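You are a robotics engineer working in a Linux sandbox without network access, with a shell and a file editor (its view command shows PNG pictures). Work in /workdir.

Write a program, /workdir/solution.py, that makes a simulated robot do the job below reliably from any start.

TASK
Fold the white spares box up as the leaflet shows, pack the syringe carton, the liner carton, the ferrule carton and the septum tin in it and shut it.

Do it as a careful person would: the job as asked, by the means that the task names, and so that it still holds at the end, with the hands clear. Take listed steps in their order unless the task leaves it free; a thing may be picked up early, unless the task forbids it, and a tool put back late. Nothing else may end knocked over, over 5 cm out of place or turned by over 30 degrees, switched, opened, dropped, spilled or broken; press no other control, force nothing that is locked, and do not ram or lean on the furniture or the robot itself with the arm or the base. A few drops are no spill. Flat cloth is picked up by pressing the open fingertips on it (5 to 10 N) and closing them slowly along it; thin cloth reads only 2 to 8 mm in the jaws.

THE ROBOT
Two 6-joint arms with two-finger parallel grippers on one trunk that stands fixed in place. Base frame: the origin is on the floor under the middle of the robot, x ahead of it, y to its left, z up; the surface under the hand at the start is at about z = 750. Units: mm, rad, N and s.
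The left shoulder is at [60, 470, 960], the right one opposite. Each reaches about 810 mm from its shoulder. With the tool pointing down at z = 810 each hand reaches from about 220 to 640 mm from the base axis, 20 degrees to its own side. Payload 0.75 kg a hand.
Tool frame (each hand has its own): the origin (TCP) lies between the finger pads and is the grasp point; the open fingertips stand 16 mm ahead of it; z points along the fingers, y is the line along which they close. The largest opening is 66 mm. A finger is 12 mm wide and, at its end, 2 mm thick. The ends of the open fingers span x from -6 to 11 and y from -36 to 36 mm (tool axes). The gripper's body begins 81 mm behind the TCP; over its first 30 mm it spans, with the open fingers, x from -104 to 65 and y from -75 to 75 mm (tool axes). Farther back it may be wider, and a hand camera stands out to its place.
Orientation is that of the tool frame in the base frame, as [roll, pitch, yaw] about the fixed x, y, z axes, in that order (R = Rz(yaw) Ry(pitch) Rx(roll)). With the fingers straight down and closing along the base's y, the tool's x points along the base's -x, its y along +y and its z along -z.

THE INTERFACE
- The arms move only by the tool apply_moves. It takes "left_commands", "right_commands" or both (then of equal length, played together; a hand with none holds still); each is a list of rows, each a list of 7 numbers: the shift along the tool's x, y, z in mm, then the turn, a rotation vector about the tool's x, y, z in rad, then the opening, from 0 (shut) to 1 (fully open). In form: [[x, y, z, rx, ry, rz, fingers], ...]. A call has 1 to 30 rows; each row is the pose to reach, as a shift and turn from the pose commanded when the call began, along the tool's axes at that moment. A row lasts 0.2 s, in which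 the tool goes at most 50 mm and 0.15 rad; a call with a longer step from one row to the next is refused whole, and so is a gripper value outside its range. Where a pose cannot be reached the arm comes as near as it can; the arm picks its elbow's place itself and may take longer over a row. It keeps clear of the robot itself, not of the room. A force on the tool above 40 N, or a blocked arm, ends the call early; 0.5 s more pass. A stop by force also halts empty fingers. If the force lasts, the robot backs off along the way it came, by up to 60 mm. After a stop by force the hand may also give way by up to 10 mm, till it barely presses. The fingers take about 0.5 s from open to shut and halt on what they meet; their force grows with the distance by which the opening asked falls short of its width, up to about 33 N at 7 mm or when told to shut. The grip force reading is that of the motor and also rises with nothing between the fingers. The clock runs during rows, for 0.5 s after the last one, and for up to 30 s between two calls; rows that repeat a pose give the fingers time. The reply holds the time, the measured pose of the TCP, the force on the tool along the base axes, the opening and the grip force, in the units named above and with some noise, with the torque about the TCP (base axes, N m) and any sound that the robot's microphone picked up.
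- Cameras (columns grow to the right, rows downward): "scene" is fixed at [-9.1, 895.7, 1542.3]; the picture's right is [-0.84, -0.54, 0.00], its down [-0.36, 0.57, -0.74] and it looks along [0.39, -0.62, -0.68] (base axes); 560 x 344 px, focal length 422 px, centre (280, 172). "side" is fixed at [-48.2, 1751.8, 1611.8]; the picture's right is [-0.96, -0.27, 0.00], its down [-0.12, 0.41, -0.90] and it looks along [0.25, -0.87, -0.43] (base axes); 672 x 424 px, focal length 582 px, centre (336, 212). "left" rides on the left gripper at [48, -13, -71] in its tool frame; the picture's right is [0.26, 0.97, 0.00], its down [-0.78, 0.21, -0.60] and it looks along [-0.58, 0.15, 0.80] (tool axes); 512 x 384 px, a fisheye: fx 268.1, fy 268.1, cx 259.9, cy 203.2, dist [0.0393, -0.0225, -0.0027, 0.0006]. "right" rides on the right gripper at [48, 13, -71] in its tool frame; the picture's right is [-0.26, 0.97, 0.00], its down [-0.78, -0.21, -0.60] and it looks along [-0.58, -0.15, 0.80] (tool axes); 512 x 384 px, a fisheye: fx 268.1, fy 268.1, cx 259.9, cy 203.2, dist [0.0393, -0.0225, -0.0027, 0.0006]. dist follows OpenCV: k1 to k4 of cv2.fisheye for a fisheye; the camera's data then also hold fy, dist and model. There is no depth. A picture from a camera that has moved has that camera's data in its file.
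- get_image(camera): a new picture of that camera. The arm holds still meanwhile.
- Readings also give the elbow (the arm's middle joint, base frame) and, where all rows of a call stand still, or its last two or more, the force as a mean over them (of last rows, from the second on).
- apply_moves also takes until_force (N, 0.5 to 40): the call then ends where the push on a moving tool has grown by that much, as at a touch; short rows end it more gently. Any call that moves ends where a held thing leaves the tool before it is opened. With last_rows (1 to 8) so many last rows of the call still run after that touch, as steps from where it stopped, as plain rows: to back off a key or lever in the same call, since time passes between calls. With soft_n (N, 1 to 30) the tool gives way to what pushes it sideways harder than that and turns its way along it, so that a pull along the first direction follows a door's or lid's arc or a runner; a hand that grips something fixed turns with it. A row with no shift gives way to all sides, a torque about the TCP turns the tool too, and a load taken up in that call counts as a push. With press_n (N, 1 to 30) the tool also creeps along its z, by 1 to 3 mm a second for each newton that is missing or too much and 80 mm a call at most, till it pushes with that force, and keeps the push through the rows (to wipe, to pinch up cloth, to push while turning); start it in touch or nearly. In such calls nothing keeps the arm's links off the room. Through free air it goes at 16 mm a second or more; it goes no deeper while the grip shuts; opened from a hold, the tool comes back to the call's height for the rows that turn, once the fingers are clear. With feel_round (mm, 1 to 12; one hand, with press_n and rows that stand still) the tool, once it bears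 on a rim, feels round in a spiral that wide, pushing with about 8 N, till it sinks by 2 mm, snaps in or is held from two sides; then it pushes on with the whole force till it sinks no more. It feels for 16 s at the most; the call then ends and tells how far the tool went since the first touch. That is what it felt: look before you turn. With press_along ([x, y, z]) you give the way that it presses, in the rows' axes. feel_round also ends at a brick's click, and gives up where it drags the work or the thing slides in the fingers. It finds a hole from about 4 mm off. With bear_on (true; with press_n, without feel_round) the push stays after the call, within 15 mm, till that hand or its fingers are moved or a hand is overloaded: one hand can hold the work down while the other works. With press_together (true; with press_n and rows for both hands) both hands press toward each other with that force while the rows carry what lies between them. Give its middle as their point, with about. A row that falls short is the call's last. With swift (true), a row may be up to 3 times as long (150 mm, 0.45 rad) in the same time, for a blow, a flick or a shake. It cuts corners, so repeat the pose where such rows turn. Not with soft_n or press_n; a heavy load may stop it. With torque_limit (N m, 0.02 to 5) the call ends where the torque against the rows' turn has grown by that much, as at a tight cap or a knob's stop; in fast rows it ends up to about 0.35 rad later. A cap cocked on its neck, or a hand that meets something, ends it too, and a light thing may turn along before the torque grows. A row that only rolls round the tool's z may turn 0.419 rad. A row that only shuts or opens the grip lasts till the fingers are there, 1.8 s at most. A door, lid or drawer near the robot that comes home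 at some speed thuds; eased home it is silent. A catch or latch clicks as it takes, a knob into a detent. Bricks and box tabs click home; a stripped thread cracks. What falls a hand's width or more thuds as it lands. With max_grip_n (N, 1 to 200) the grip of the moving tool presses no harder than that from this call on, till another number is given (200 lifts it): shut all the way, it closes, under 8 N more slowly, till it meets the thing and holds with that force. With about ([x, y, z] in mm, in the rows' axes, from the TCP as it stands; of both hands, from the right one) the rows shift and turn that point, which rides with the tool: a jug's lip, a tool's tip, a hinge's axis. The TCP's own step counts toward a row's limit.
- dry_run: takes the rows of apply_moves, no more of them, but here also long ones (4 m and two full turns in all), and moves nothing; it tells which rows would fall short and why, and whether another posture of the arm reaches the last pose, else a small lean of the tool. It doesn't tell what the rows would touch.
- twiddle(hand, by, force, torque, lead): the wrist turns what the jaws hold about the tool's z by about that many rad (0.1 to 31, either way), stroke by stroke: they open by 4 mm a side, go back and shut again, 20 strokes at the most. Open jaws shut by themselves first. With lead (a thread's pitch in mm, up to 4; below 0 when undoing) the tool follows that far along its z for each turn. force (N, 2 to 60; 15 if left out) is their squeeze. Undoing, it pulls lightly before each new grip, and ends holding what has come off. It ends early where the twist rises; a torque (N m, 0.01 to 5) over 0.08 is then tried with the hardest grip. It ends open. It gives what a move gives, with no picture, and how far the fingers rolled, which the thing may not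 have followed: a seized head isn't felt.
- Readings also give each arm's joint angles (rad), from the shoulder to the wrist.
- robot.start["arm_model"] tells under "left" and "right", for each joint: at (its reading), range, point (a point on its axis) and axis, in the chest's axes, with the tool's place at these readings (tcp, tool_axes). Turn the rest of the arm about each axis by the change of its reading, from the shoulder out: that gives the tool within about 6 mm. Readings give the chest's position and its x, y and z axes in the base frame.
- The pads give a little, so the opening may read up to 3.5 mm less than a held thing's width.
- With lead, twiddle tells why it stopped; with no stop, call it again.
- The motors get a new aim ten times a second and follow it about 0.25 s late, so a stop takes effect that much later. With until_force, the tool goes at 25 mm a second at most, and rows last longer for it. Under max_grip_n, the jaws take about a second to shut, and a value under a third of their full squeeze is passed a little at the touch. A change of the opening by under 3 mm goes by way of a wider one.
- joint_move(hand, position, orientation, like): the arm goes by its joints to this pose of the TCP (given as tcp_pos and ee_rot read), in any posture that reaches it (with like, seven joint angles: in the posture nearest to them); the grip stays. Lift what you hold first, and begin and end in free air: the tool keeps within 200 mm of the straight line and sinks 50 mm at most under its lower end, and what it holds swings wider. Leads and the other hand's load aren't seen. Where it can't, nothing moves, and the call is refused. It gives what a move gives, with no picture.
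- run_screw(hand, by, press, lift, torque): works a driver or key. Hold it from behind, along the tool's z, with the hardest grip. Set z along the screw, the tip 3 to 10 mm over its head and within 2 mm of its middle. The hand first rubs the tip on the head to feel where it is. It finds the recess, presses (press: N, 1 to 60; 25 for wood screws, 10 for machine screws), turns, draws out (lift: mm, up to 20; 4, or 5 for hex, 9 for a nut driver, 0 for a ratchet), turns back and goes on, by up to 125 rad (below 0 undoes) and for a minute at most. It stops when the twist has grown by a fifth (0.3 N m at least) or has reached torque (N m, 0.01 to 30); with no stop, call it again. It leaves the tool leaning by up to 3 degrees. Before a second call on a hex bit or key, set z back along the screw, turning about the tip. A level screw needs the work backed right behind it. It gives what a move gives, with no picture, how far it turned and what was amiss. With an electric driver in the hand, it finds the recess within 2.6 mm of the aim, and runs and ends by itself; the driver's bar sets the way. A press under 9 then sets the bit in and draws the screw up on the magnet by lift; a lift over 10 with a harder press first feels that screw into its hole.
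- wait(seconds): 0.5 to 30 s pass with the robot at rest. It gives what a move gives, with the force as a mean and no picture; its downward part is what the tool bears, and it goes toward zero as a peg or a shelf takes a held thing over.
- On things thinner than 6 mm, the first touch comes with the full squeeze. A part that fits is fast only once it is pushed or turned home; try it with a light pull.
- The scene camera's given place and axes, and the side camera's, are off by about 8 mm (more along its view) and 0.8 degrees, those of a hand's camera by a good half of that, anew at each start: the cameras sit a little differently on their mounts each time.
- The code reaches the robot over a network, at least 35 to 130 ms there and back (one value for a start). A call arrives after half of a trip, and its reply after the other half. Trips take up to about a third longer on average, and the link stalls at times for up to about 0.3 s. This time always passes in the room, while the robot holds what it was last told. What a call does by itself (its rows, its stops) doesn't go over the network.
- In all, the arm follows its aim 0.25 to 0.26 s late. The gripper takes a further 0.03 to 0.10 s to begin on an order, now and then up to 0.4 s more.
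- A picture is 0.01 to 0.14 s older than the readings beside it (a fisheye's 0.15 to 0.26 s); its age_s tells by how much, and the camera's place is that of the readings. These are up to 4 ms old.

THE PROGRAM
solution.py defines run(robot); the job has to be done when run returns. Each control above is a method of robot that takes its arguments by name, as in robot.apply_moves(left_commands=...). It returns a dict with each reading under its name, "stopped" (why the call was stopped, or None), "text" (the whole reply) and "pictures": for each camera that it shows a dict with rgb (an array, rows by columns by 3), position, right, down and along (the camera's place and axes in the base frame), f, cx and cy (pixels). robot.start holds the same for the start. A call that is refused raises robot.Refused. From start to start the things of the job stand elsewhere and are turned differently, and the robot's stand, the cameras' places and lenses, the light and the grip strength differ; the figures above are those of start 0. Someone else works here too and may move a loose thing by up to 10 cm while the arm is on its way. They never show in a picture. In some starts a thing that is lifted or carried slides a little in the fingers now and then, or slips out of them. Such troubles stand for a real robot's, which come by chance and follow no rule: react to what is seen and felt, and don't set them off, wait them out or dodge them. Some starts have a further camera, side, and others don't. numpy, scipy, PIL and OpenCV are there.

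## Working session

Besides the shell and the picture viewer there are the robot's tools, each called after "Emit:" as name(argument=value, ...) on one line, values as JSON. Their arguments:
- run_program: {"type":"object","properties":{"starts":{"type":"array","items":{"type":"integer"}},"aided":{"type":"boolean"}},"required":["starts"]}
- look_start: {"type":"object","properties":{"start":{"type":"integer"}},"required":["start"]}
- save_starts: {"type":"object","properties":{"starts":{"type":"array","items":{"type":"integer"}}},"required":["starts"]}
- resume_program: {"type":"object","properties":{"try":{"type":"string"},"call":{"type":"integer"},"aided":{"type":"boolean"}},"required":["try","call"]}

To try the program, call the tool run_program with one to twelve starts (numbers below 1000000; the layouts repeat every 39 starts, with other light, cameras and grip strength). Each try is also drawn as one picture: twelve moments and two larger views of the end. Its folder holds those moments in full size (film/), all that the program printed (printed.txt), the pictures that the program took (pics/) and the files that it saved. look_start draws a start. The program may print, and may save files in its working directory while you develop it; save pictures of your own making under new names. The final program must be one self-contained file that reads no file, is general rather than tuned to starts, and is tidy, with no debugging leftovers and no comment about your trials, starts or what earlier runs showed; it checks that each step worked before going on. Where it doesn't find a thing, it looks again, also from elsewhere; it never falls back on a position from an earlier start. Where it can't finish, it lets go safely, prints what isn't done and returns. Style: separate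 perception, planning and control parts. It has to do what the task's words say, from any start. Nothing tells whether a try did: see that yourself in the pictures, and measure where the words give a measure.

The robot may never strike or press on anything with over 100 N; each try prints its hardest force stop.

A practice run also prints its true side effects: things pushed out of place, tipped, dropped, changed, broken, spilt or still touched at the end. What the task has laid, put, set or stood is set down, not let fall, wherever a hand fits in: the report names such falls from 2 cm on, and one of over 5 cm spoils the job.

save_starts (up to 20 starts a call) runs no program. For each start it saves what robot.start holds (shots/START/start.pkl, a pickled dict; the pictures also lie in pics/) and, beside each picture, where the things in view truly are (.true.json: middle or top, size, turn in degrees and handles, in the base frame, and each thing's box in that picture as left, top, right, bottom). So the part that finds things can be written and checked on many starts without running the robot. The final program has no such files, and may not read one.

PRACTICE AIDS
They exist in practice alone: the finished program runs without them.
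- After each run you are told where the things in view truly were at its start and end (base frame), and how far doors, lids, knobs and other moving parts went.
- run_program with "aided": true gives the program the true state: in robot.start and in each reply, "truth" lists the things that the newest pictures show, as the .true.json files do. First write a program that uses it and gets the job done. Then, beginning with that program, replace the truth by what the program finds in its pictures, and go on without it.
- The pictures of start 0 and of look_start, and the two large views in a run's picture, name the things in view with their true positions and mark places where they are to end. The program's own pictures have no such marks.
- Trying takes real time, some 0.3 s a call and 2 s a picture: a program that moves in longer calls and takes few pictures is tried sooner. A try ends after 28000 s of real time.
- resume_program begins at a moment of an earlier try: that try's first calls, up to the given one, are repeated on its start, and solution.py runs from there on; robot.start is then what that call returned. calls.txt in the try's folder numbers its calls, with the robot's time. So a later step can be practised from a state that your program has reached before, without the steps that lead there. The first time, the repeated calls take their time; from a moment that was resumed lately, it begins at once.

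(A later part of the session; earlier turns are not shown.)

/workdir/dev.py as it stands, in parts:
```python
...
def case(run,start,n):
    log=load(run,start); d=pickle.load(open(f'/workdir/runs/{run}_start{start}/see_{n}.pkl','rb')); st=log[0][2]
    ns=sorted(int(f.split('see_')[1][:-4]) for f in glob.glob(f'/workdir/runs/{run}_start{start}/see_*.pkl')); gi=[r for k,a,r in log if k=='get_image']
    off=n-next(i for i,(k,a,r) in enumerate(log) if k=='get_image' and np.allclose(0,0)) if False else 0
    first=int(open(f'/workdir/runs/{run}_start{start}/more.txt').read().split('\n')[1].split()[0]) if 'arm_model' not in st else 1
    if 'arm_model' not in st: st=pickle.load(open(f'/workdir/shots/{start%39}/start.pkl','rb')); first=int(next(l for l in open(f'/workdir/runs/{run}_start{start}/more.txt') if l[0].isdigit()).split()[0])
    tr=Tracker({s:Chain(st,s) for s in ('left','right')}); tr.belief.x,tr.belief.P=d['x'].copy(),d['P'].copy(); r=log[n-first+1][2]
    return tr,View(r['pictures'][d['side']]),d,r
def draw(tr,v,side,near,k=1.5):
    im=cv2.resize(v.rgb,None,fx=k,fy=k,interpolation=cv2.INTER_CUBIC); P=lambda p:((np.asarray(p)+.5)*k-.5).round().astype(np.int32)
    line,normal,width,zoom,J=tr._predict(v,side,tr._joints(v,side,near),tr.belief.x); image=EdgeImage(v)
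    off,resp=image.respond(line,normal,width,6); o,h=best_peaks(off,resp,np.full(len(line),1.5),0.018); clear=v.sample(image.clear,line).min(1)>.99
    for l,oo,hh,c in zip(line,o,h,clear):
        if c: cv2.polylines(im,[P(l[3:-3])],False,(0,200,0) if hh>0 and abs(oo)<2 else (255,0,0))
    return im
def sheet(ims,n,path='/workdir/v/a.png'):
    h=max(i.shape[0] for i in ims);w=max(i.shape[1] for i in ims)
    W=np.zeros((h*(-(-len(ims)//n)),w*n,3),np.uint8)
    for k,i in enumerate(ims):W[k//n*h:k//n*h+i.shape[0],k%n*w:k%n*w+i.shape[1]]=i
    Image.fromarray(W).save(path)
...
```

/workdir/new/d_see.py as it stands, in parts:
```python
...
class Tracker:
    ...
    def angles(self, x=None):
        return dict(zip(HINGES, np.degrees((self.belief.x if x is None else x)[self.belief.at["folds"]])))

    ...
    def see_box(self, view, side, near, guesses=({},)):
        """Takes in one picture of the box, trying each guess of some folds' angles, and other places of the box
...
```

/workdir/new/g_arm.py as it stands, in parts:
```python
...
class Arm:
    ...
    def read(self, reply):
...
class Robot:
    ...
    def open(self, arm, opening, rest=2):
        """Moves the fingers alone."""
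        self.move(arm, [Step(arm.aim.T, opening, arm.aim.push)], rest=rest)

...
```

Emit:
run_program(starts=[0,3,6,14,21,2], aided=true)

```text
start 0: the program ran to its end; ended at 394 s after 278 calls; force stops 0; side effects: none; picture: runs/079_start0/film.png
truly, at the start (base frame, mm): white spares box middle [412.0, 257.0, 751.0], turned 0.0 degrees; syringe carton middle [466.0, -183.0, 764.0], turned -121.0 degrees; white spares box inside top [412.0, 259.0, 753.0], turned 0.0 degrees; liner carton middle [404.0, -131.0, 763.0], turned -126.0 degrees; ferrule carton middle [351.0, -59.0, 763.0], turned -119.0 degrees; septum tin middle [304.0, -132.0, 764.0], turned -123.0 degrees; grey picking tray middle [392.0, -135.0, 756.0], turned -123.0 degrees; white spares box left side middle [294.0, 257.0, 751.0], turned to 0.0 degrees (shut 90.0, open 0.0); white spares box front wall middle [413.0, 149.0, 751.0], turned to -0.0 degrees (shut 90.0, open 0.0); white spares box left front ear middle [295.0, 149.0, 751.0], turned to -0.0 degrees (shut 90.0, open 0.0); white spares box wall top middle [413.0, 119.0, 751.0], turned to -0.0 degrees (shut 90.0, open 0.0); white spares box inner wall middle [413.0, 90.0, 751.0], turned to -0.0 degrees (shut 90.0, open 0.0); white spares box back wall middle [412.0, 366.0, 751.0], turned to -0.0 degrees (shut 90.0, open 0.0); white spares box left back ear middle [294.0, 364.0, 751.0], turned to 0.0 degrees (shut 90.0, open 0.0); headspace cap middle [605.0, -64.0, 821.0], turned -90.0 degrees; white spares box right side middle [530.0, 258.0, 751.0], turned to 0.0 degrees (shut 90.0, open 0.0)
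truly, at the end (base frame, mm): white spares box middle [481.0, 287.0, 752.0], turned 9.0 degrees; syringe carton middle [466.0, -183.0, 764.0], turned -121.0 degrees; white spares box inside top [481.0, 289.0, 753.0], turned 9.0 degrees; liner carton middle [404.0, -131.0, 763.0], turned -126.0 degrees; ferrule carton middle [351.0, -59.0, 763.0], turned -119.0 degrees; septum tin middle [304.0, -132.0, 764.0], turned -123.0 degrees; white spares box back wall middle [464.0, 394.0, 752.0], turned to 0.0 degrees (shut 90.0, open 0.0); white spares box left back ear middle [351.0, 376.0, 765.0], turned to 0.0 degrees (shut 90.0, open 0.0); white spares box left side middle [368.0, 270.0, 765.0], turned to 29.9 degrees (shut 90.0, open 0.0); white spares box right back ear middle [560.0, 408.0, 778.0], turned to -1.5 degrees (shut 90.0, open 0.0); white spares box right side middle [576.0, 302.0, 778.0], turned to 80.3 degrees (shut 90.0, open 0.0); white spares box lid middle [448.0, 496.0, 752.0], turned to -0.0 degrees (shut 90.0, open 0.0); white spares box front wall middle [498.0, 180.0, 752.0], turned to 0.0 degrees (shut 90.0, open 0.0); white spares box left front ear middle [384.0, 163.0, 765.0], turned to 0.2 degrees (shut 90.0, open 0.0); white spares box left lid wing middle [342.0, 483.0, 752.0], turned to 0.8 degrees (shut 90.0, open 0.0); white spares box right front ear middle [592.0, 196.0, 778.0], turned to 0.9 degrees (shut 90.0, open 0.0)
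truly, parts that move: white spares box left side turns from 90 (shut) to 0 (open) degrees: 0 at the start, 0 to 62 on the way, 29.9 at the end; white spares box front wall turns from 90 (shut) to 0 (open) degrees: -0 at the start, -0 to 0.6 on the way, 0 at the end; white spares box left front ear turns from 90 (shut) to 0 (open) degrees: -0 at the start, -0 to 0.5 on the way, 0.2 at the end; white spares box wall top turns from 90 (shut) to 0 (open) degrees: -0 at the start, -0.1 to -0 on the way, -0 at the end; white spares box inner wall turns from 90 (shut) to 0 (open) degrees: -0 at the start, -0 to -0 on the way, 0 at the end; white spares box back wall turns from 90 (shut) to 0 (open) degrees: -0 at the start, -0.1 to 0.2 on the way, 0 at the end; white spares box left back ear turns from 90 (shut) to 0 (open) degrees: 0 at the start, 0 to 0.3 on the way, 0 at the end; white spares box right side turns from 90 (shut) to 0 (open) degrees: 0 at the start, 0 to 143 on the way, 80.3 at the end

start 3: the program ran to its end; ended at 731 s after 369 calls; force stops 1, the hardest at 40 N; side effects: none; picture: runs/079_start3/film.png
truly, at the start (base frame, mm): white spares box middle [389.0, 211.0, 751.0], turned -4.0 degrees; syringe carton middle [431.0, -115.0, 764.0], turned -83.0 degrees; white spares box inside top [389.0, 213.0, 753.0], turned -4.0 degrees; liner carton middle [350.0, -112.0, 763.0], turned -88.0 degrees; ferrule carton middle [264.0, -87.0, 763.0], turned -81.0 degrees; septum tin middle [271.0, -173.0, 764.0], turned -85.0 degrees; white spares box front wall middle [381.0, 103.0, 751.0], turned to -0.0 degrees (shut 90.0, open 0.0); white spares box left front ear middle [264.0, 112.0, 751.0], turned to -0.0 degrees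 (shut 90.0, open 0.0); white spares box wall top middle [379.0, 74.0, 751.0], turned to -0.0 degrees (shut 90.0, open 0.0); white spares box left side middle [271.0, 219.0, 751.0], turned to 0.0 degrees (shut 90.0, open 0.0); white spares box inner wall middle [377.0, 44.0, 751.0], turned to -0.0 degrees (shut 90.0, open 0.0); grey picking tray middle [343.0, -122.0, 756.0], turned -85.0 degrees; white spares box right front ear middle [499.0, 96.0, 751.0], turned to -0.0 degrees (shut 90.0, open 0.0); white spares box right side middle [507.0, 204.0, 751.0], turned to 0.0 degrees (shut 90.0, open 0.0); white spares box back wall middle [396.0, 319.0, 751.0], turned to -0.0 degrees (shut 90.0, open 0.0); white spares box left back ear middle [278.0, 327.0, 751.0], turned to 0.0 degrees (shut 90.0, open 0.0)
truly, at the end (base frame, mm): white spares box middle [372.0, 241.0, 751.0], turned -12.0 degrees; syringe carton middle [436.0, -101.0, 764.0], turned -84.0 degrees; white spares box inside top [372.0, 242.0, 753.0], turned -12.0 degrees; liner carton middle [355.0, -96.0, 763.0], turned -89.0 degrees; ferrule carton middle [269.0, -67.0, 763.0], turned -82.0 degrees; septum tin middle [275.0, -157.0, 764.0], turned -86.0 degrees; white spares box inner wall middle [338.0, 77.0, 752.0], turned to 0.2 degrees (shut 90.0, open 0.0); grey picking tray middle [348.0, -107.0, 756.0], turned -86.0 degrees; white spares box right front ear middle [428.0, 148.0, 787.0], turned to 88.4 degrees (shut 90.0, open 0.0); white spares box left front ear middle [289.0, 172.0, 782.0], turned to 78.1 degrees (shut 90.0, open 0.0); white spares box wall top middle [344.0, 105.0, 752.0], turned to 0.4 degrees (shut 90.0, open 0.0); white spares box front wall middle [350.0, 135.0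, 752.0], turned to 0.1 degrees (shut 90.0, open 0.0); white spares box left side middle [278.0, 260.0, 778.0], turned to 81.3 degrees (shut 90.0, open 0.0); white spares box right side middle [471.0, 220.0, 776.0], turned to 68.7 degrees (shut 90.0, open 0.0); white spares box left back ear middle [323.0, 333.0, 782.0], turned to 85.1 degrees (shut 90.0, open 0.0); white spares box right back ear middle [463.0, 310.0, 786.0], turned to 73.4 degrees (shut 90.0, open 0.0)
truly, parts that move: white spares box front wall turns from 90 (shut) to 0 (open) degrees: -0 at the start, -0 to 3.6 on the way, 0.1 at the end; white spares box left front ear turns from 90 (shut) to 0 (open) degrees: -0 at the start, -11.3 to 160.5 on the way, 78.1 at the end; white spares box wall top turns from 90 (shut) to 0 (open) degrees: -0 at the start, -0.1 to 0.7 on the way, 0.4 at the end; white spares box left side turns from 90 (shut) to 0 (open) degrees: 0 at the start, 0 to 141.7 on the way, 81.3 at the end; white spares box inner wall turns from 90 (shut) to 0 (open) degrees: -0 at the start, -0 to 0.3 on the way, 0.2 at the end; white spares box right front ear turns from 90 (shut) to 0 (open) degrees: -0 at the start, -14.8 to 160.6 on the way, 88.4 at the end; white spares box right side turns from 90 (shut) to 0 (open) degrees: 0 at the start, 0 to 143.4 on the way, 68.7 at the end; white spares box back wall turns from 90 (shut) to 0 (open) degrees: -0 at the start, -2.7 to 0.5 on the way, 0 at the end

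start 6: the program ran to its end; ended at 472 s after 354 calls; force stops 1, the hardest at 40 N; side effects: none; picture: runs/079_start6/film.png
truly, at the start (base frame, mm): white spares box middle [367.0, 315.0, 751.0], turned 31.0 degrees; syringe carton middle [318.0, 12.0, 764.0], turned 52.0 degrees; white spares box inside top [367.0, 316.0, 753.0], turned 31.0 degrees; liner carton middle [373.0, -47.0, 763.0], turned 47.0 degrees; ferrule carton middle [417.0, -125.0, 763.0], turned 54.0 degrees; septum tin middle [473.0, -58.0, 764.0], turned 50.0 degrees; grey picking tray middle [385.0, -44.0, 756.0], turned 50.0 degrees; headspace cap middle [605.0, -14.0, 821.0], turned -90.0 degrees; white spares box left front ear middle [323.0, 161.0, 751.0], turned to -0.0 degrees (shut 90.0, open 0.0); headspace cap middle [613.0, 38.0, 821.0], turned -90.0 degrees; white spares box front wall middle [424.0, 222.0, 751.0], turned to -0.0 degrees (shut 90.0, open 0.0); headspace vial middle [605.0, -14.0, 787.0], turned -90.0 degrees; white spares box wall top middle [439.0, 197.0, 751.0], turned to -0.0 degrees (shut 90.0, open 0.0); white spares box inner wall middle [455.0, 172.0, 751.0], turned to -0.0 degrees (shut 90.0, open 0.0); headspace cap middle [605.0, 90.0, 821.0], turned -90.0 degrees; lab beaker middle [615.0, -100.0, 797.0], turned -90.0 degrees
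truly, at the end (base frame, mm): white spares box middle [466.0, 335.0, 752.0], turned 9.0 degrees; syringe carton middle [318.0, 12.0, 764.0], turned 52.0 degrees; white spares box inside top [466.0, 337.0, 753.0], turned 9.0 degrees; liner carton middle [373.0, -47.0, 763.0], turned 47.0 degrees; ferrule carton middle [417.0, -125.0, 763.0], turned 54.0 degrees; septum tin middle [473.0, -58.0, 764.0], turned 50.0 degrees; white spares box right back ear middle [546.0, 456.0, 778.0], turned to -1.1 degrees (shut 90.0, open 0.0); white spares box right side middle [561.0, 350.0, 778.0], turned to 80.0 degrees (shut 90.0, open 0.0); white spares box back wall middle [450.0, 443.0, 752.0], turned to -0.2 degrees (shut 90.0, open 0.0); white spares box left back ear middle [338.0, 425.0, 766.0], turned to -0.0 degrees (shut 90.0, open 0.0); white spares box left side middle [353.0, 319.0, 766.0], turned to 32.9 degrees (shut 90.0, open 0.0); white spares box lid middle [435.0, 544.0, 751.0], turned to 0.2 degrees (shut 90.0, open 0.0); white spares box right front ear middle [577.0, 243.0, 778.0], turned to -1.0 degrees (shut 90.0, open 0.0); white spares box front wall middle [482.0, 228.0, 752.0], turned to 0.0 degrees (shut 90.0, open 0.0); white spares box right lid wing middle [541.0, 564.0, 752.0], turned to 0.9 degrees (shut 90.0, open 0.0); leaflet middle [663.0, 546.0, 883.0], turned -91.0 degrees
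truly, parts that move: white spares box left front ear turns from 90 (shut) to 0 (open) degrees: -0 at the start, -0 to 0.4 on the way, 0.1 at the end; white spares box front wall turns from 90 (shut) to 0 (open) degrees: -0 at the start, -0.1 to 0.5 on the way, 0 at the end; white spares box wall top turns from 90 (shut) to 0 (open) degrees: -0 at the start, -0.1 to -0 on the way, -0.1 at the end; white spares box inner wall turns from 90 (shut) to 0 (open) degrees: -0 at the start, -0 to -0 on the way, -0 at the end; white spares box left side turns from 90 (shut) to 0 (open) degrees: 0 at the start, 0 to 68.7 on the way, 32.9 at the end; white spares box right side turns from 90 (shut) to 0 (open) degrees: -0 at the start, -0 to 141.9 on the way, 80 at the end; white spares box back wall turns from 90 (shut) to 0 (open) degrees: -0 at the start, -0.8 to 0.2 on the way, -0.2 at the end; white spares box right front ear turns from 90 (shut) to 0 (open) degrees: -0 at the start, -11.8 to 0.2 on the way, -1 at the end

start 14: the program ran to its end; ended at 298 s after 192 calls; force stops 0; side effects: none; picture: runs/079_start14/film.png
truly, at the start (base frame, mm): white spares box middle [374.0, 104.0, 751.0], turned -10.0 degrees; syringe carton middle [416.0, -178.0, 764.0], turned -27.0 degrees; white spares box inside top [375.0, 106.0, 753.0], turned -10.0 degrees; liner carton middle [368.0, -243.0, 763.0], turned -32.0 degrees; ferrule carton middle [299.0, -301.0, 763.0], turned -25.0 degrees; septum tin middle [375.0, -343.0, 764.0], turned -29.0 degrees; white spares box front wall middle [355.0, -3.0, 751.0], turned to -0.0 degrees (shut 90.0, open 0.0); white spares box wall top middle [349.0, -32.0, 751.0], turned to -0.0 degrees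 (shut 90.0, open 0.0); white spares box inner wall middle [344.0, -61.0, 751.0], turned to -0.0 degrees (shut 90.0, open 0.0); white spares box left front ear middle [239.0, 19.0, 751.0], turned to -0.0 degrees (shut 90.0, open 0.0); white spares box right front ear middle [471.0, -23.0, 751.0], turned to -0.0 degrees (shut 90.0, open 0.0); grey picking tray middle [373.0, -255.0, 756.0], turned -29.0 degrees; white spares box left side middle [258.0, 125.0, 751.0], turned to 0.0 degrees (shut 90.0, open 0.0); white spares box right side middle [490.0, 83.0, 751.0], turned to 0.0 degrees (shut 90.0, open 0.0); cap middle [630.0, -460.0, 879.0], turned -90.0 degrees; white spares box back wall middle [394.0, 210.0, 751.0], turned to -0.0 degrees (shut 90.0, open 0.0)
truly, at the end (base frame, mm): white spares box middle [235.0, 287.0, 752.0], turned -9.0 degrees; syringe carton middle [416.0, -178.0, 764.0], turned -27.0 degrees; white spares box inside top [236.0, 289.0, 753.0], turned -9.0 degrees; liner carton middle [368.0, -243.0, 763.0], turned -32.0 degrees; ferrule carton middle [299.0, -301.0, 763.0], turned -25.0 degrees; septum tin middle [375.0, -343.0, 764.0], turned -29.0 degrees; white spares box right side middle [348.0, 269.0, 766.0], turned to 32.6 degrees (shut 90.0, open 0.0); white spares box right front ear middle [330.0, 163.0, 766.0], turned to 0.3 degrees (shut 90.0, open 0.0); white spares box right back ear middle [365.0, 375.0, 766.0], turned to 0.1 degrees (shut 90.0, open 0.0); white spares box front wall middle [218.0, 180.0, 752.0], turned to 0.1 degrees (shut 90.0, open 0.0); white spares box back wall middle [253.0, 394.0, 752.0], turned to -0.0 degrees (shut 90.0, open 0.0); white spares box wall top middle [213.0, 151.0, 752.0],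 turned to -0.1 degrees (shut 90.0, open 0.0); white spares box inner wall middle [208.0, 122.0, 752.0], turned to -0.1 degrees (shut 90.0, open 0.0); white spares box right lid wing middle [376.0, 482.0, 752.0], turned to 0.2 degrees (shut 90.0, open 0.0); grey picking tray middle [373.0, -255.0, 756.0], turned -29.0 degrees; white spares box left side middle [119.0, 306.0, 752.0], turned to 1.0 degrees (shut 90.0, open 0.0)
truly, parts that move: white spares box front wall turns from 90 (shut) to 0 (open) degrees: -0 at the start, -0 to 0.5 on the way, 0.1 at the end; white spares box wall top turns from 90 (shut) to 0 (open) degrees: -0 at the start, -0.1 to -0 on the way, -0.1 at the end; white spares box inner wall turns from 90 (shut) to 0 (open) degrees: -0 at the start, -0.1 to -0 on the way, -0.1 at the end; white spares box left front ear turns from 90 (shut) to 0 (open) degrees: -0 at the start, -0 to 0.3 on the way, 0.3 at the end; white spares box right front ear turns from 90 (shut) to 0 (open) degrees: -0 at the start, -0 to 0.4 on the way, 0.3 at the end; white spares box left side turns from 90 (shut) to 0 (open) degrees: 0 at the start, 0 to 1.1 on the way, 1 at the end; white spares box right side turns from 90 (shut) to 0 (open) degrees: 0 at the start, 0 to 65.4 on the way, 32.6 at the end; white spares box back wall turns from 90 (shut) to 0 (open) degrees: -0 at the start, -0.2 to 0.2 on the way, -0 at the end

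start 21: the program ran to its end; ended at 811 s after 374 calls; force stops 1, the hardest at 40 N; side effects: none; picture: runs/079_start21/film.png
truly, at the start (base frame, mm): white spares box middle [472.0, 215.0, 751.0], turned 1.0 degrees; syringe carton middle [549.0, -186.0, 764.0], turned -84.0 degrees; white spares box inside top [472.0, 217.0, 753.0], turned 1.0 degrees; liner carton middle [469.0, -181.0, 763.0], turned -89.0 degrees; ferrule carton middle [383.0, -154.0, 763.0], turned -82.0 degrees; septum tin middle [389.0, -241.0, 764.0], turned -86.0 degrees; white spares box left side middle [354.0, 212.0, 751.0], turned to 0.0 degrees (shut 90.0, open 0.0); white spares box left front ear middle [356.0, 104.0, 751.0], turned to -0.0 degrees (shut 90.0, open 0.0); white spares box front wall middle [474.0, 107.0, 751.0], turned to -0.0 degrees (shut 90.0, open 0.0); white spares box left back ear middle [351.0, 319.0, 751.0], turned to 0.0 degrees (shut 90.0, open 0.0); white spares box wall top middle [475.0, 77.0, 751.0], turned to -0.0 degrees (shut 90.0, open 0.0); grey picking tray middle [462.0, -191.0, 756.0], turned -86.0 degrees; white spares box inner wall middle [476.0, 47.0, 751.0], turned to -0.0 degrees (shut 90.0, open 0.0); white spares box back wall middle [469.0, 323.0, 751.0], turned to -0.0 degrees (shut 90.0, open 0.0); white spares box right side middle [590.0, 218.0, 751.0], turned to 0.0 degrees (shut 90.0, open 0.0); white spares box right front ear middle [592.0, 110.0, 751.0], turned to -0.0 degrees (shut 90.0, open 0.0)
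truly, at the end (base frame, mm): white spares box middle [368.0, 246.0, 751.0], turned -5.0 degrees; syringe carton middle [549.0, -186.0, 764.0], turned -84.0 degrees; white spares box inside top [368.0, 248.0, 753.0], turned -5.0 degrees; liner carton middle [469.0, -181.0, 763.0], turned -89.0 degrees; ferrule carton middle [383.0, -154.0, 763.0], turned -82.0 degrees; septum tin middle [389.0, -241.0, 764.0], turned -86.0 degrees; white spares box left front ear middle [293.0, 170.0, 783.0], turned to 83.1 degrees (shut 90.0, open 0.0); white spares box front wall middle [358.0, 138.0, 752.0], turned to 0.8 degrees (shut 90.0, open 0.0); white spares box wall top middle [356.0, 108.0, 752.0], turned to 0.1 degrees (shut 90.0, open 0.0); white spares box inner wall middle [353.0, 79.0, 753.0], turned to -0.0 degrees (shut 90.0, open 0.0); white spares box right front ear middle [428.0, 164.0, 783.0], turned to 93.4 degrees (shut 90.0, open 0.0); white spares box left side middle [272.0, 254.0, 778.0], turned to 79.5 degrees (shut 90.0, open 0.0); white spares box right side middle [464.0, 237.0, 778.0], turned to 79.7 degrees (shut 90.0, open 0.0); white spares box left back ear middle [307.0, 334.0, 783.0], turned to 82.0 degrees (shut 90.0, open 0.0); white spares box right back ear middle [443.0, 324.0, 783.0], turned to 78.7 degrees (shut 90.0, open 0.0); white spares box back wall middle [377.0, 354.0, 752.0], turned to 0.0 degrees (shut 90.0, open 0.0)
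truly, parts that move: white spares box left side turns from 90 (shut) to 0 (open) degrees: 0 at the start, 0 to 138.3 on the way, 79.5 at the end; white spares box left front ear turns from 90 (shut) to 0 (open) degrees: -0 at the start, -5.2 to 159.8 on the way, 83.1 at the end; white spares box front wall turns from 90 (shut) to 0 (open) degrees: -0 at the start, -0 to 1.9 on the way, 0.8 at the end; white spares box left back ear turns from 90 (shut) to 0 (open) degrees: 0 at the start, -5.3 to 160.2 on the way, 82 at the end; white spares box wall top turns from 90 (shut) to 0 (open) degrees: -0 at the start, -0.1 to 0.1 on the way, 0.1 at the end; white spares box inner wall turns from 90 (shut) to 0 (open) degrees: -0 at the start, -0.1 to -0 on the way, -0 at the end; white spares box back wall turns from 90 (shut) to 0 (open) degrees: -0 at the start, -2.4 to 2.1 on the way, 0 at the end; white spares box right side turns from 90 (shut) to 0 (open) degrees: 0 at the start, 0 to 143.6 on the way, 79.7 at the end

start 2: the program ran to its end; ended at 857 s after 456 calls; force stops 2, the hardest at 40 N; side effects: none; picture: runs/079_start2/film.png
truly, at the start (base frame, mm): white spares box middle [460.0, 215.0, 751.0], turned -14.0 degrees; syringe carton middle [535.0, -88.0, 764.0], turned -82.0 degrees; white spares box inside top [460.0, 216.0, 753.0], turned -14.0 degrees; liner carton middle [454.0, -86.0, 763.0], turned -87.0 degrees; ferrule carton middle [368.0, -63.0, 763.0], turned -80.0 degrees; septum tin middle [376.0, -149.0, 764.0], turned -84.0 degrees; white spares box left front ear middle [320.0, 138.0, 751.0], turned to -0.0 degrees (shut 90.0, open 0.0); white spares box front wall middle [435.0, 109.0, 751.0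], turned to -0.0 degrees (shut 90.0, open 0.0); white spares box left side middle [345.0, 242.0, 751.0], turned to 0.0 degrees (shut 90.0, open 0.0); white spares box wall top middle [428.0, 80.0, 751.0], turned to -0.0 degrees (shut 90.0, open 0.0); white spares box inner wall middle [421.0, 52.0, 751.0], turned to -0.0 degrees (shut 90.0, open 0.0); white spares box left back ear middle [370.0, 347.0, 751.0], turned to 0.0 degrees (shut 90.0, open 0.0); white spares box right front ear middle [550.0, 82.0, 751.0], turned to -0.0 degrees (shut 90.0, open 0.0); white spares box back wall middle [485.0, 320.0, 751.0], turned to -0.0 degrees (shut 90.0, open 0.0); grey picking tray middle [447.0, -97.0, 756.0], turned -84.0 degrees; white spares box right side middle [575.0, 187.0, 751.0], turned to 0.0 degrees (shut 90.0, open 0.0)
truly, at the end (base frame, mm): white spares box middle [395.0, 251.0, 751.0], turned -10.0 degrees; syringe carton middle [535.0, -88.0, 764.0], turned -82.0 degrees; white spares box inside top [395.0, 253.0, 753.0], turned -10.0 degrees; liner carton middle [454.0, -86.0, 763.0], turned -87.0 degrees; ferrule carton middle [368.0, -63.0, 763.0], turned -80.0 degrees; septum tin middle [376.0, -149.0, 764.0], turned -84.0 degrees; white spares box inner wall middle [365.0, 86.0, 753.0], turned to 1.0 degrees (shut 90.0, open 0.0); white spares box wall top middle [370.0, 115.0, 752.0], turned to 0.9 degrees (shut 90.0, open 0.0); white spares box front wall middle [376.0, 144.0, 752.0], turned to 0.4 degrees (shut 90.0, open 0.0); white spares box left front ear middle [314.0, 180.0, 782.0], turned to 79.0 degrees (shut 90.0, open 0.0); white spares box right front ear middle [452.0, 159.0, 786.0], turned to 85.5 degrees (shut 90.0, open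 0.0); grey picking tray middle [447.0, -97.0, 756.0], turned -84.0 degrees; white spares box left side middle [301.0, 268.0, 778.0], turned to 81.4 degrees (shut 90.0, open 0.0); white spares box right side middle [494.0, 233.0, 777.0], turned to 70.1 degrees (shut 90.0, open 0.0); white spares box left back ear middle [344.0, 342.0, 782.0], turned to 85.1 degrees (shut 90.0, open 0.0); white spares box right back ear middle [482.0, 319.0, 786.0], turned to 81.6 degrees (shut 90.0, open 0.0)
truly, parts that move: white spares box left front ear turns from 90 (shut) to 0 (open) degrees: -0 at the start, -13.1 to 161 on the way, 79 at the end; white spares box front wall turns from 90 (shut) to 0 (open) degrees: -0 at the start, -0 to 1.1 on the way, 0.4 at the end; white spares box left side turns from 90 (shut) to 0 (open) degrees: 0 at the start, 0 to 142.5 on the way, 81.4 at the end; white spares box wall top turns from 90 (shut) to 0 (open) degrees: -0 at the start, -0.2 to 1.1 on the way, 0.9 at the end; white spares box inner wall turns from 90 (shut) to 0 (open) degrees: -0 at the start, -0.1 to 1.2 on the way, 1 at the end; white spares box left back ear turns from 90 (shut) to 0 (open) degrees: 0 at the start, -13.3 to 161.1 on the way, 85.1 at the end; white spares box right front ear turns from 90 (shut) to 0 (open) degrees: -0 at the start, -12.9 to 160.1 on the way, 85.5 at the end; white spares box back wall turns from 90 (shut) to 0 (open) degrees: -0 at the start, -0.9 to 0.4 on the way, 0 at the end
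```

```bash
cd /workdir; for s in 0 3 6 14 21 2; do echo "== $s"; grep -h -E "Trying|TROUBLE|BENCH|STATE (ears|front)|FAIL" runs/079_start$s/more.txt | cut -c1-110 | uniq -c | head -14; done; grep -h "fork" runs/079_start0/more.txt | sed -E 's/R\([^)]*\) //' | cut -c1-110 | head -22
```

```text
== 0
      1 BENCH edge 180 tray [ 392. -132.] 148.0 ([392.0, -135.0, 756.0], 57.0)
      1 Trying again to fold a side up: no hold on side_r
      1 Trying again to fold a side up: no hold on side_l
      3 Trying again to move the box: the left arm has no room for the move
      1 Trying again to turn an ear in: could not move the box
      3 Trying again to move the box: the left arm has no room for the move
      1 Trying again to turn an ear in: could not move the box
      3 Trying again to move the box: the left arm has no room for the move
      1 Trying again to turn an ear in: could not move the box
      3 Trying again to move the box: the left arm has no room for the move
      1 Trying again to turn an ear in: could not move the box
      1 TROUBLE could not turn an ear in
== 3
      1 BENCH edge 180 tray [ 336. -124.] 4.0 ([343.0, -122.0, 756.0], 95.0)
      1 Trying again to fold a side up: no hold on side_r
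      1 STATE ears call 217 411s cpu 51 real 447
      2 Trying again to lock the front wall: the right arm has no room at the front wall
      1 TROUBLE could not lock the front wall
== 6
      1 BENCH edge 180 tray [384. -40.] 140.0 ([385.0, -44.0, 756.0], 50.0)
      1 Trying again to fold a side up: no hold on side_r
      1 Trying again to fold a side up: stopped in row 2 (left hand): the force on the tool passed its limit at 40 N (
      2 Trying again to fold a side up: no hold on side_l
      3 Trying again to move the box: the left arm has no room for the move
      1 Trying again to turn an ear in: could not move the box
      3 Trying again to move the box: the left arm has no room for the move
      1 Trying again to turn an ear in: could not move the box
      3 Trying again to move the box: the left arm has no room for the move
      1 Trying again to turn an ear in: could not move the box
      3 Trying again to move the box: the left arm has no room for the move
      1 Trying again to turn an ear in: could not move the box
      3 Trying again to move the box: the left arm has no room for the move
      1 Trying again to turn an ear in: could not move the box
== 14
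      1 BENCH edge 180 tray [ 380. -252.] 62.0 ([373.0, -255.0, 756.0], 151.0)
      5 Trying again to fold a side up: no hold on side_r
      5 Trying again to fold a side up: the left arm has no room for the move
      1 TROUBLE could not fold a side up
== 21
      1 BENCH edge 272 tray [ 460. -184.] 4.0 ([462.0, -191.0, 756.0], 94.0)
      1 STATE ears call 235 466s cpu 72 real 518
      1 257 SEE look<sweep r FAIL 4 0.53 3.1s at 368,241,y-6 d(-16,6,y4) f11/0!! t37/0!! i37/-0!!
      1 261 SEE look<sweep r FAIL 3 0.47 3.1s at 361,250,y-8 d(-23,15,y2) f13/0!! t37/0!! i38/-0!!
      1 Trying again to lock the front wall: the box cannot be made out
      1 278 SEE look<sweep r FAIL 5 0.52 3.8s at 361,244,y-10 d(-23,9,y0) f84/0!! t44/0!! i36/-0!!
      1 282 SEE look<sweep r FAIL 4 0.47 3.5s at 371,239,y-12 d(-13,4,y-2) f85/0?!! t44/0!! i38/-0!!
      1 Trying again to lock the front wall: the box cannot be made out
      1 297 SEE look<sweep r FAIL 6 0.55 3.8s at 360,239,y-7 d(-24,4,y3) i32/-0!!
      1 Trying again to lock the front wall: stopped in row 3 (right hand): the force on the tool passed its limit at 
      1 TROUBLE could not lock the front wall
== 2
      1 BENCH edge 274 tray [444. -96.] 6.0 ([447.0, -97.0, 756.0], 96.0)
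      1 Trying again to fold a side up: the left arm cannot reach [563. 250. 830.]
      2 Trying again to fold a side up: no hold on side_r
      2 Trying again to fold a side up: no hold on side_l
      1 STATE ears call 306 550s cpu 66 real 625
      1 Trying again to lock the front wall: the right arm has no room at the front wall
      1 Trying again to lock the front wall: stopped in row 3 (right hand): the force on the tool passed its limit at 
      1 TROUBLE could not lock the front wall
61 100s go<fork L(116,-1.7,68.1 w61.9 g0 F-4) | 364,279,0,y-2 
62 101s fork<fold_side L(115,-2.7,10.0 w61.9 g0 F4) | 364,279,0,y-2 
63 102s fork<fold_side L(116,-3.2,4.9 w61.9 g0 F4) | 364,279,0,y-2 
64 103s fork<fold_side L(119,-1.4,4.6 w46.8 g0 F4) | 364,279,0,y-2 
65 105s fork<fold_side L(123,-0.4,13.8 w29.0 g1 F-6) | 362,280,1,y-2 sr=24 
66 106s fork<fold_side L(120,-0.3,26.3 w18.3 g6 F-7) | 359,281,3,y-3 sr=35 
67 108s fork<fold_side L(94,0.3,40.5 w13.9 g9 F-5) | 334,282,8,y-3 sr=40 
68 108s fork<fold_side L(93,0.0,41.3 w8.1 g15 F-3) | 342,282,3,y-3 sr=59 
79 126s go<fork L(115,0.2,65.0 w60.0 g0 F-4) | 330,284,1,y-4 
80 128s fork<fold_side L(115,-0.3,8.1 w60.0 g0 F5) | 330,284,1,y-4 sl=1 
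81 129s fork<fold_side L(114,0.3,3.4 w60.0 g0 F4) | 330,284,1,y-4 
82 130s fork<fold_side L(118,-0.2,4.2 w44.8 g0 F4) | 332,284,0,y-4 sr=26 
83 131s fork<fold_side L(119,-0.5,8.6 w35.5 g2 F-6) | 331,284,0,y-4 sr=31 
84 132s fork<fold_side L(119,-0.6,20.4 w25.0 g3 F-7) | 331,284,3,y-4 sr=40 
85 134s fork<fold_side L(92,0.6,33.7 w12.2 g10 F-6) | 310,287,4,y-4 sr=58 
86 135s fork<fold_side L(92,0.0,35.6 w2.1 g33 F-4) | 329,284,0,y-3 sr=88 
171 270s go<fork L(-117,-0.4,64.9 w61.0 g0 F6) | 447,275,0,y3 
172 272s fork<fold_side L(-113,-0.3,10.5 w61.0 g0 F6) | 447,275,0,y3 
173 272s fork<fold_side L(-113,0.9,4.3 w61.0 g0 F5) | 447,275,0,y3 
174 274s fork<fold_side L(-116,-0.8,6.4 w40.5 g2 F-6) | 448,275,0,y3 
175 275s fork<fold_side L(-120,-1.1,13.1 w28.3 g6 F-6) | 448,276,0,y3 sl=31 
176 276s fork<fold_side L(-114,-3.2,28.1 w17.3 g4 F-9) | 453,275,3,y4 sl=43 
```

```bash
cd /workdir; grep -E "SEE.*sl" runs/079_start0/more.txt | tail -4 | cut -c1-130; grep -E "SEE.*sl" runs/079_start6/more.txt | sed -n '5,7p' | cut -c1-130; echo; grep -E " sr=" runs/079_start3/more.txt | sed -E 's/R\([^)]*\) //' | awk '$1>110' | cut -c1-120 | head -24; W=150 KEEPR='s/L\([^)]*w6[56][^)]*\) //' ./tr 079 3 218 262
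```

```text
210 SEE look<look_at_ear l ok 27 0.90 2.8s at 478,286,y9 d(-3,-1,y0) sl80/30!! lb-2/0
232 SEE look<look_at_ear l ok 24 0.86 2.8s at 477,286,y9 d(-4,-1,y0) sl87/30!! lb32/0!!
256 SEE look<look_at_ear l ok 26 0.83 2.8s at 477,286,y9 d(-4,-1,y0) sl92/30!! lb2/0
278 SEE look<look_at_ear l ok 27 0.87 2.8s at 478,286,y9 d(-3,-1,y0) sl92/30!! lb6/0!!
156 SEE look<look_at_flap l ok 15 0.95 1.8s at 444,322,y4 d(1,-4,y-1) sl29/28
174 SEE look<look_at_flap l ok 11 0.97 1.9s at 469,332,y8 d(3,-3,y-1) sl80/33!!
176 SEE look<look_at_flap l ok 9 0.96 0.2s at 469,333,y9 d(3,-2,y-0) sl80/33!!

175 315s roll<turn L(58,79.1,40.7 w1.8 g27 F1) | 442,256,1,y15 sr=84 rb=73 
176 319s roll<turn L(90,39.3,40.7 w2.1 g27 F3) | 443,255,2,y16 sr=82 f=1 b=-1 rb=151 
178 326s roll<turn L(63,78.8,46.9 w1.9 g27 F-5) | 444,255,2,y15 sr=80 b=-2 l=-1 rb=73 
189 345s slide<until L(64,15.5,41.2 w2.1 g27 F-5) | 403,286,2,y0 sr=79 
197 359s take<roll L(97,-116.4,37.5 w1.7 g27 F6) | 402,286,1,y0 sr=80 rf=0 
198 364s roll<turn L(57,-81.5,41.7 w2.1 g27 F10) | 408,291,1,y-3 sr=85 rf=83 
199 368s roll<turn L(88,-41.4,40.4 w2.1 g27 F3) | 409,291,1,y-3 sr=81 rf=160 
200 372s wait<roll L(89,-41.4,40.4 w1.8 g27 F4) | 409,291,1,y-3 sr=80 rf=161 
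251 487s shut_wall<roll_over L(50,-75.6,15.6 w40.0 g0 F4) | 371,232,3,y-6 sr=79 
252 488s shut_wall<roll_over L(49,-73.8,11.5 w18.8 g0 F4) | 372,233,3,y-6 sr=76 rf=86 
259 500s press_home<roll_over L(49,-79.3,10.6 w12.9 g0 F3) | 363,232,1,y-7 sl=92 sr=69 lf=86 
261 503s press_home<roll_over L(49,-79.3,10.3 w12.9 g0 F3) | 365,240,0,y-8 sr=68 rf=79 
267 513s beside<press_home L(49,-78.5,7.1 w10.3 g0 F1) | 370,237,0,y-12 sr=67 
272 522s roll_over<until L(49,-78.9,6.7 w10.7 g0 F1) | 368,236,1,y-11 sl=89 sr=66 f=1 
281 552s take<slide L(100,-1.1,39.4 w3.5 g27 F9) | 364,237,0,y-12 sr=69 f=0 
282 554s slide<until L(114,-1.9,41.6 w1.8 g27 F2) | 384,230,1,y-10 sr=78 
308 604s shut_wall<roll_over L(50,-72.7,11.1 w18.6 g0 F3) | 368,239,4,y-2 sr=76 rf=82 
314 614s press_home<roll_over L(50,-78.3,10.6 w12.8 g0 F3) | 366,231,1,y-6 sl=90 sr=72 lf=82 
315 615s press_home<roll_over L(49,-78.3,10.4 w12.8 g0 F4) | 365,232,0,y-7 sl=92 sr=71 f=0 lf=83 
320 623s beside<press_home L(50,-77.4,9.2 w6.4 g1 F3) | 369,237,1,y-9 sr=70 rf=77 
329 638s roll_over<until L(49,-77.9,7.1 w10.5 g0 F2) | 368,232,1,y-12 sl=81 sr=69 f=0 lf=78 
218 415s go R(-58,-532.2,202.7 w66.1 g0 F0) | 406,298,1,y-1 
219 SEE look l ok 28 0.90 10.2s at 405,300,y-1 d(-1,2,y0) f0/1 t36/0!! i-4/-0
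220 431s go L(108,0.4,97.7 w39.9 g0 F-1) R(-60,-532.3,202.5 w66.1 g0 F0) | 406,298,1,y-1 
221 SEE look l ok 25 0.86 0.3s at 404,302,y-1 d(-2,4,y0) t36/0!!
222 433s take L(97,1.0,39.0 w26.1 g0 F4) R(-57,-533.8,202.4 w66.1 g0 F0) | 406,298,1,y-1 
223 434s take L(97,0.8,38.3 w1.8 g27 F6) | 405,298,0,y-1 
224 436s slide L(76,-82.7,40.3 w1.8 g27 F0) | 384,231,1,y-10 
225 438s release L(98,0.1,41.6 w21.7 g0 F1) R(39,-466.4,204.1 w66.1 g0 F0) | 384,231,1,y-10 f=0 
226 440s release L(108,-1.3,102.1 w21.7 g0 F-6) | 384,231,1,y-10 
227 444s go | 384,231,1,y-10 
228 SEE look l ok 28 0.88 0.3s at 382,234,y-10 d(-2,3,y-0) t36/0!!
229 447s go R(40,-465.6,203.8 w66.1 g0 F-0) | 384,231,1,y-10 
230 451s go R(-55,-253.0,131.7 w66.1 g0 F4) | 384,231,1,y-10 
231 SEE look r ok 27 0.85 0.3s at 382,233,y-10 d(-2,2,y-0) t35/0!! i-4/-0!!
232 454s go R(-55,-219.5,66.5 w66.1 g0 F6) | 384,231,1,y-10 
233 SEE look r ok 20 0.81 0.3s at 382,234,y-10 d(-2,3,y-0) t35/0!! i-4/-0!!
234 457s go L(-25,12.1,91.8 w20.1 g0 F-2) R(-55,-219.0,66.8 w66.1 g0 F4) | 384,231,1,y-10 
235 458s pin_floor L(-25,10.6,10.9 w20.1 g0 F5) | 384,231,1,y-10 
236 460s pin_floor L(-26,12.0,6.6 w19.4 g0 F19) R(-55,-218.5,66.9 w66.1 g0 F5) | 384,230,0,y-10 
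237 462s scoop L(-25,12.1,6.5 w19.4 g0 F18) R(-53,-199.6,16.2 w0.0 g22 F16) | 384,230,0,y-10 
238 463s scoop L(-25,12.1,6.5 w19.3 g0 F20) R(-53,-196.2,18.0 w0.0 g21 F29) | 384,230,0,y-10 
239 465s scoop L(-25,12.1,6.4 w19.3 g0 F20) R(-50,-182.5,18.5 w0.0 g21 F29) | 384,230,0,y-10 
240 467s scoop L(-25,12.1,6.5 w19.1 g0 F21) R(-54,-184.7,15.4 w0.0 g21 F-6) | 384,230,0,y-10 
241 471s sweep L(-25,12.0,6.5 w19.1 g0 F21) R(-57,-70.8,55.3 w50.0 g0 F4) | 384,230,0,y-10 
242 472s bend_over L(-25,11.9,6.5 w19.1 g0 F21) R(-56,-68.7,52.9 w44.8 g0 F6) | 384,230,0,y-10 lf=86 
243 473s bend_over L(-25,11.9,6.5 w19.2 g0 F22) R(-57,-72.7,49.9 w30.1 g0 F-8) | 384,230,0,y-10 lf=92 
244 474s bend_over L(-25,11.9,6.5 w19.1 g0 F20) R(-56,-76.4,44.8 w19.1 g0 F-9) | 384,230,0,y-10 lf=90 
245 476s bend_over L(-25,11.9,6.5 w19.1 g0 F21) R(-52,-78.6,37.9 w17.8 g5 F9) | 384,230,0,y-10 sl=85 lf=84 
246 478s shut_wall L(-25,12.0,76.9 w20.3 g0 F3) R(-54,-79.9,32.5 w18.0 g4 F1) | 372,232,2,y-6 sl=92 f=1 t=1 b=-2 lf=87 STOP stopped in row 3 (right ha
247 479s shut_wall L(-23,9.8,79.5 w20.3 g0 F-6) R(-53,-80.4,32.1 w18.0 g4 F0) | 372,232,2,y-6 lf=86 
248 482s go L(51,-70.4,89.0 w50.4 g0 F-0) R(-54,-79.7,32.9 w17.9 g4 F0) | 371,232,2,y-6 lf=87 
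249 483s shut_wall L(50,-70.9,65.9 w50.4 g0 F5) R(-54,-79.5,33.0 w17.9 g4 F1) | 371,232,3,y-6 
250 485s shut_wall L(50,-74.1,32.0 w48.0 g0 F4) R(-54,-79.3,33.3 w17.9 g4 F1) | 371,232,3,y-6 sl=91 
251 487s shut_wall L(50,-75.6,15.6 w40.0 g0 F4) R(-54,-79.3,33.7 w17.7 g4 F0) | 371,232,3,y-6 sr=79 
252 488s shut_wall L(49,-73.8,11.5 w18.8 g0 F4) R(-54,-79.2,34.0 w17.7 g3 F0) | 372,233,3,y-6 sr=76 rf=86 
253 490s shut_wall L(49,-77.7,13.2 w6.4 g0 F3) R(-54,-79.1,34.1 w18.0 g4 F-0) | 372,233,3,y-6 rf=88 
254 491s press_home L(50,-77.9,13.2 w6.5 g0 F2) R(-54,-78.0,35.7 w34.1 g0 F-4) | 372,233,1,y-6 sl=81 rf=87 
255 493s press_home L(50,-78.2,13.3 w6.5 g0 F2) R(-54,-106.2,103.7 w29.8 g0 F-7) | 372,233,1,y-6 rf=86 
256 495s beside L(49,-78.8,11.1 w12.9 g0 F4) | 372,233,1,y-6 
257 497s press_home L(49,-78.9,11.0 w12.9 g0 F2) R(-52,-68.0,81.4 w0.0 g21 F4) | 372,233,1,y-6 
258 499s press_home L(49,-79.1,10.8 w12.9 g0 F3) R(-54,-70.2,51.8 w0.0 g22 F5) | 372,233,1,y-6 sl=82 
259 500s press_home L(49,-79.3,10.6 w12.9 g0 F3) R(-54,-71.7,43.9 w0.0 g22 F7) | 363,232,1,y-7 sl=92 sr=69 lf=86 
260 502s press_home L(49,-79.3,10.5 w12.9 g0 F3) R(-54,-65.9,42.9 w0.0 g21 F10) | 364,237,0,y-8 f=0 
261 503s press_home L(49,-79.3,10.3 w12.9 g0 F3) R(-54,-60.3,42.3 w0.0 g21 F13) | 365,240,0,y-8 sr=68 rf=79 
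262 504s press_home L(49,-79.4,10.2 w12.9 g0 F2) R(-54,-60.0,42.0 w0.0 g21 F18) | 365,240,0,y-8 
```

```bash
cd /workdir; python3 dev.py 079 21 253 257 261 297 2>&1 | tail -5; grep -E "SEE" runs/079_start21/more.txt | awk '$1>235' | cut -c1-120 | head -8
```

```text
253 True [5.31 0.63] [374. 293.]
257 False [3.9  0.53] [368. 241.]
261 False [2.97 0.47] [361. 250.]
297 False [5.69 0.55] [360. 239.]
237 SEE look<see l ok 25 0.86 9.7s at 452,340,y-4 d(1,1,y0) f18/0!! t40/0!! i30/-0!!
239 SEE look<take l ok 20 0.94 0.2s at 452,340,y-4 d(1,1,y-0) f18/0!! t40/0!! i30/-0?!!
246 SEE look<slide l ok 22 0.89 0.3s at 386,237,y-10 d(2,2,y-0) f18/0!! t40/0!! i30/-0!!
249 SEE look<sweep r ok 21 0.80 3.6s at 355,234,y-8 d(-29,-1,y2) f12/0!! t38/0!! i36/-0!!
251 SEE look<sweep r ok 13 0.72 3.7s at 355,235,y-8 d(-29,-0,y2) f11/0!! t37/0!! i38/-0!!
253 SEE look<sweep r ok 5 0.63 3.2s at 374,293,y-14 d(-10,58,y-4) f11/0!! t36/0!! i38/-0!!
255 SEE look<sweep r ok 20 0.86 3.2s at 368,241,y-6 d(-16,6,y4) f11/0!! t37/0!! i37/-0!!
257 SEE look<sweep r FAIL 4 0.53 3.1s at 368,241,y-6 d(-16,6,y4) f11/0!! t37/0!! i37/-0!!
```

```bash
cd /workdir; cat > /tmp/c.py <<'E'
exec(open('/workdir/dev.py').read().split("if __name__")[0])
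ims=[]
for s,n,gs in ((6,174,[{'side_l':30},{'side_l':80}]),(3,219,[{'front':0,'top':0,'inner':0},{'front':0,'top':40,'inner':0}]),(21,237,[{'front':0,'top':0,'inner':0},{'front':20,'top':40,'inner':30}])):
    for g in gs:
        tr,v,d,r=case('079',s,n); ok=tr.see_box(v,d['side'],d['near'],[g]); print(s,g,ok,np.round(tr.quality,2),{k:round(tr.angles()[k]) for k in g})
        ims.append(draw(tr,v,d['side'],d['near'],1))
sheet(ims[::2]+ims[1::2],3)
E
python3 /tmp/c.py
```

```text
6 {'side_l': 30} True [16.26  1.  ] {'side_l': 33}
6 {'side_l': 80} True [10.97  0.97] {'side_l': 80}
3 {'front': 0, 'top': 0, 'inner': 0} True [28.14  0.87] {'front': 0, 'top': 1, 'inner': 2}
3 {'front': 0, 'top': 40, 'inner': 0} True [28.4  0.9] {'front': 0, 'top': 36, 'inner': -4}
21 {'front': 0, 'top': 0, 'inner': 0} True [23.14  0.82] {'front': 0, 'top': 1, 'inner': 1}
21 {'front': 20, 'top': 40, 'inner': 30} True [22.32  0.78] {'front': 19, 'top': 43, 'inner': 32}
```

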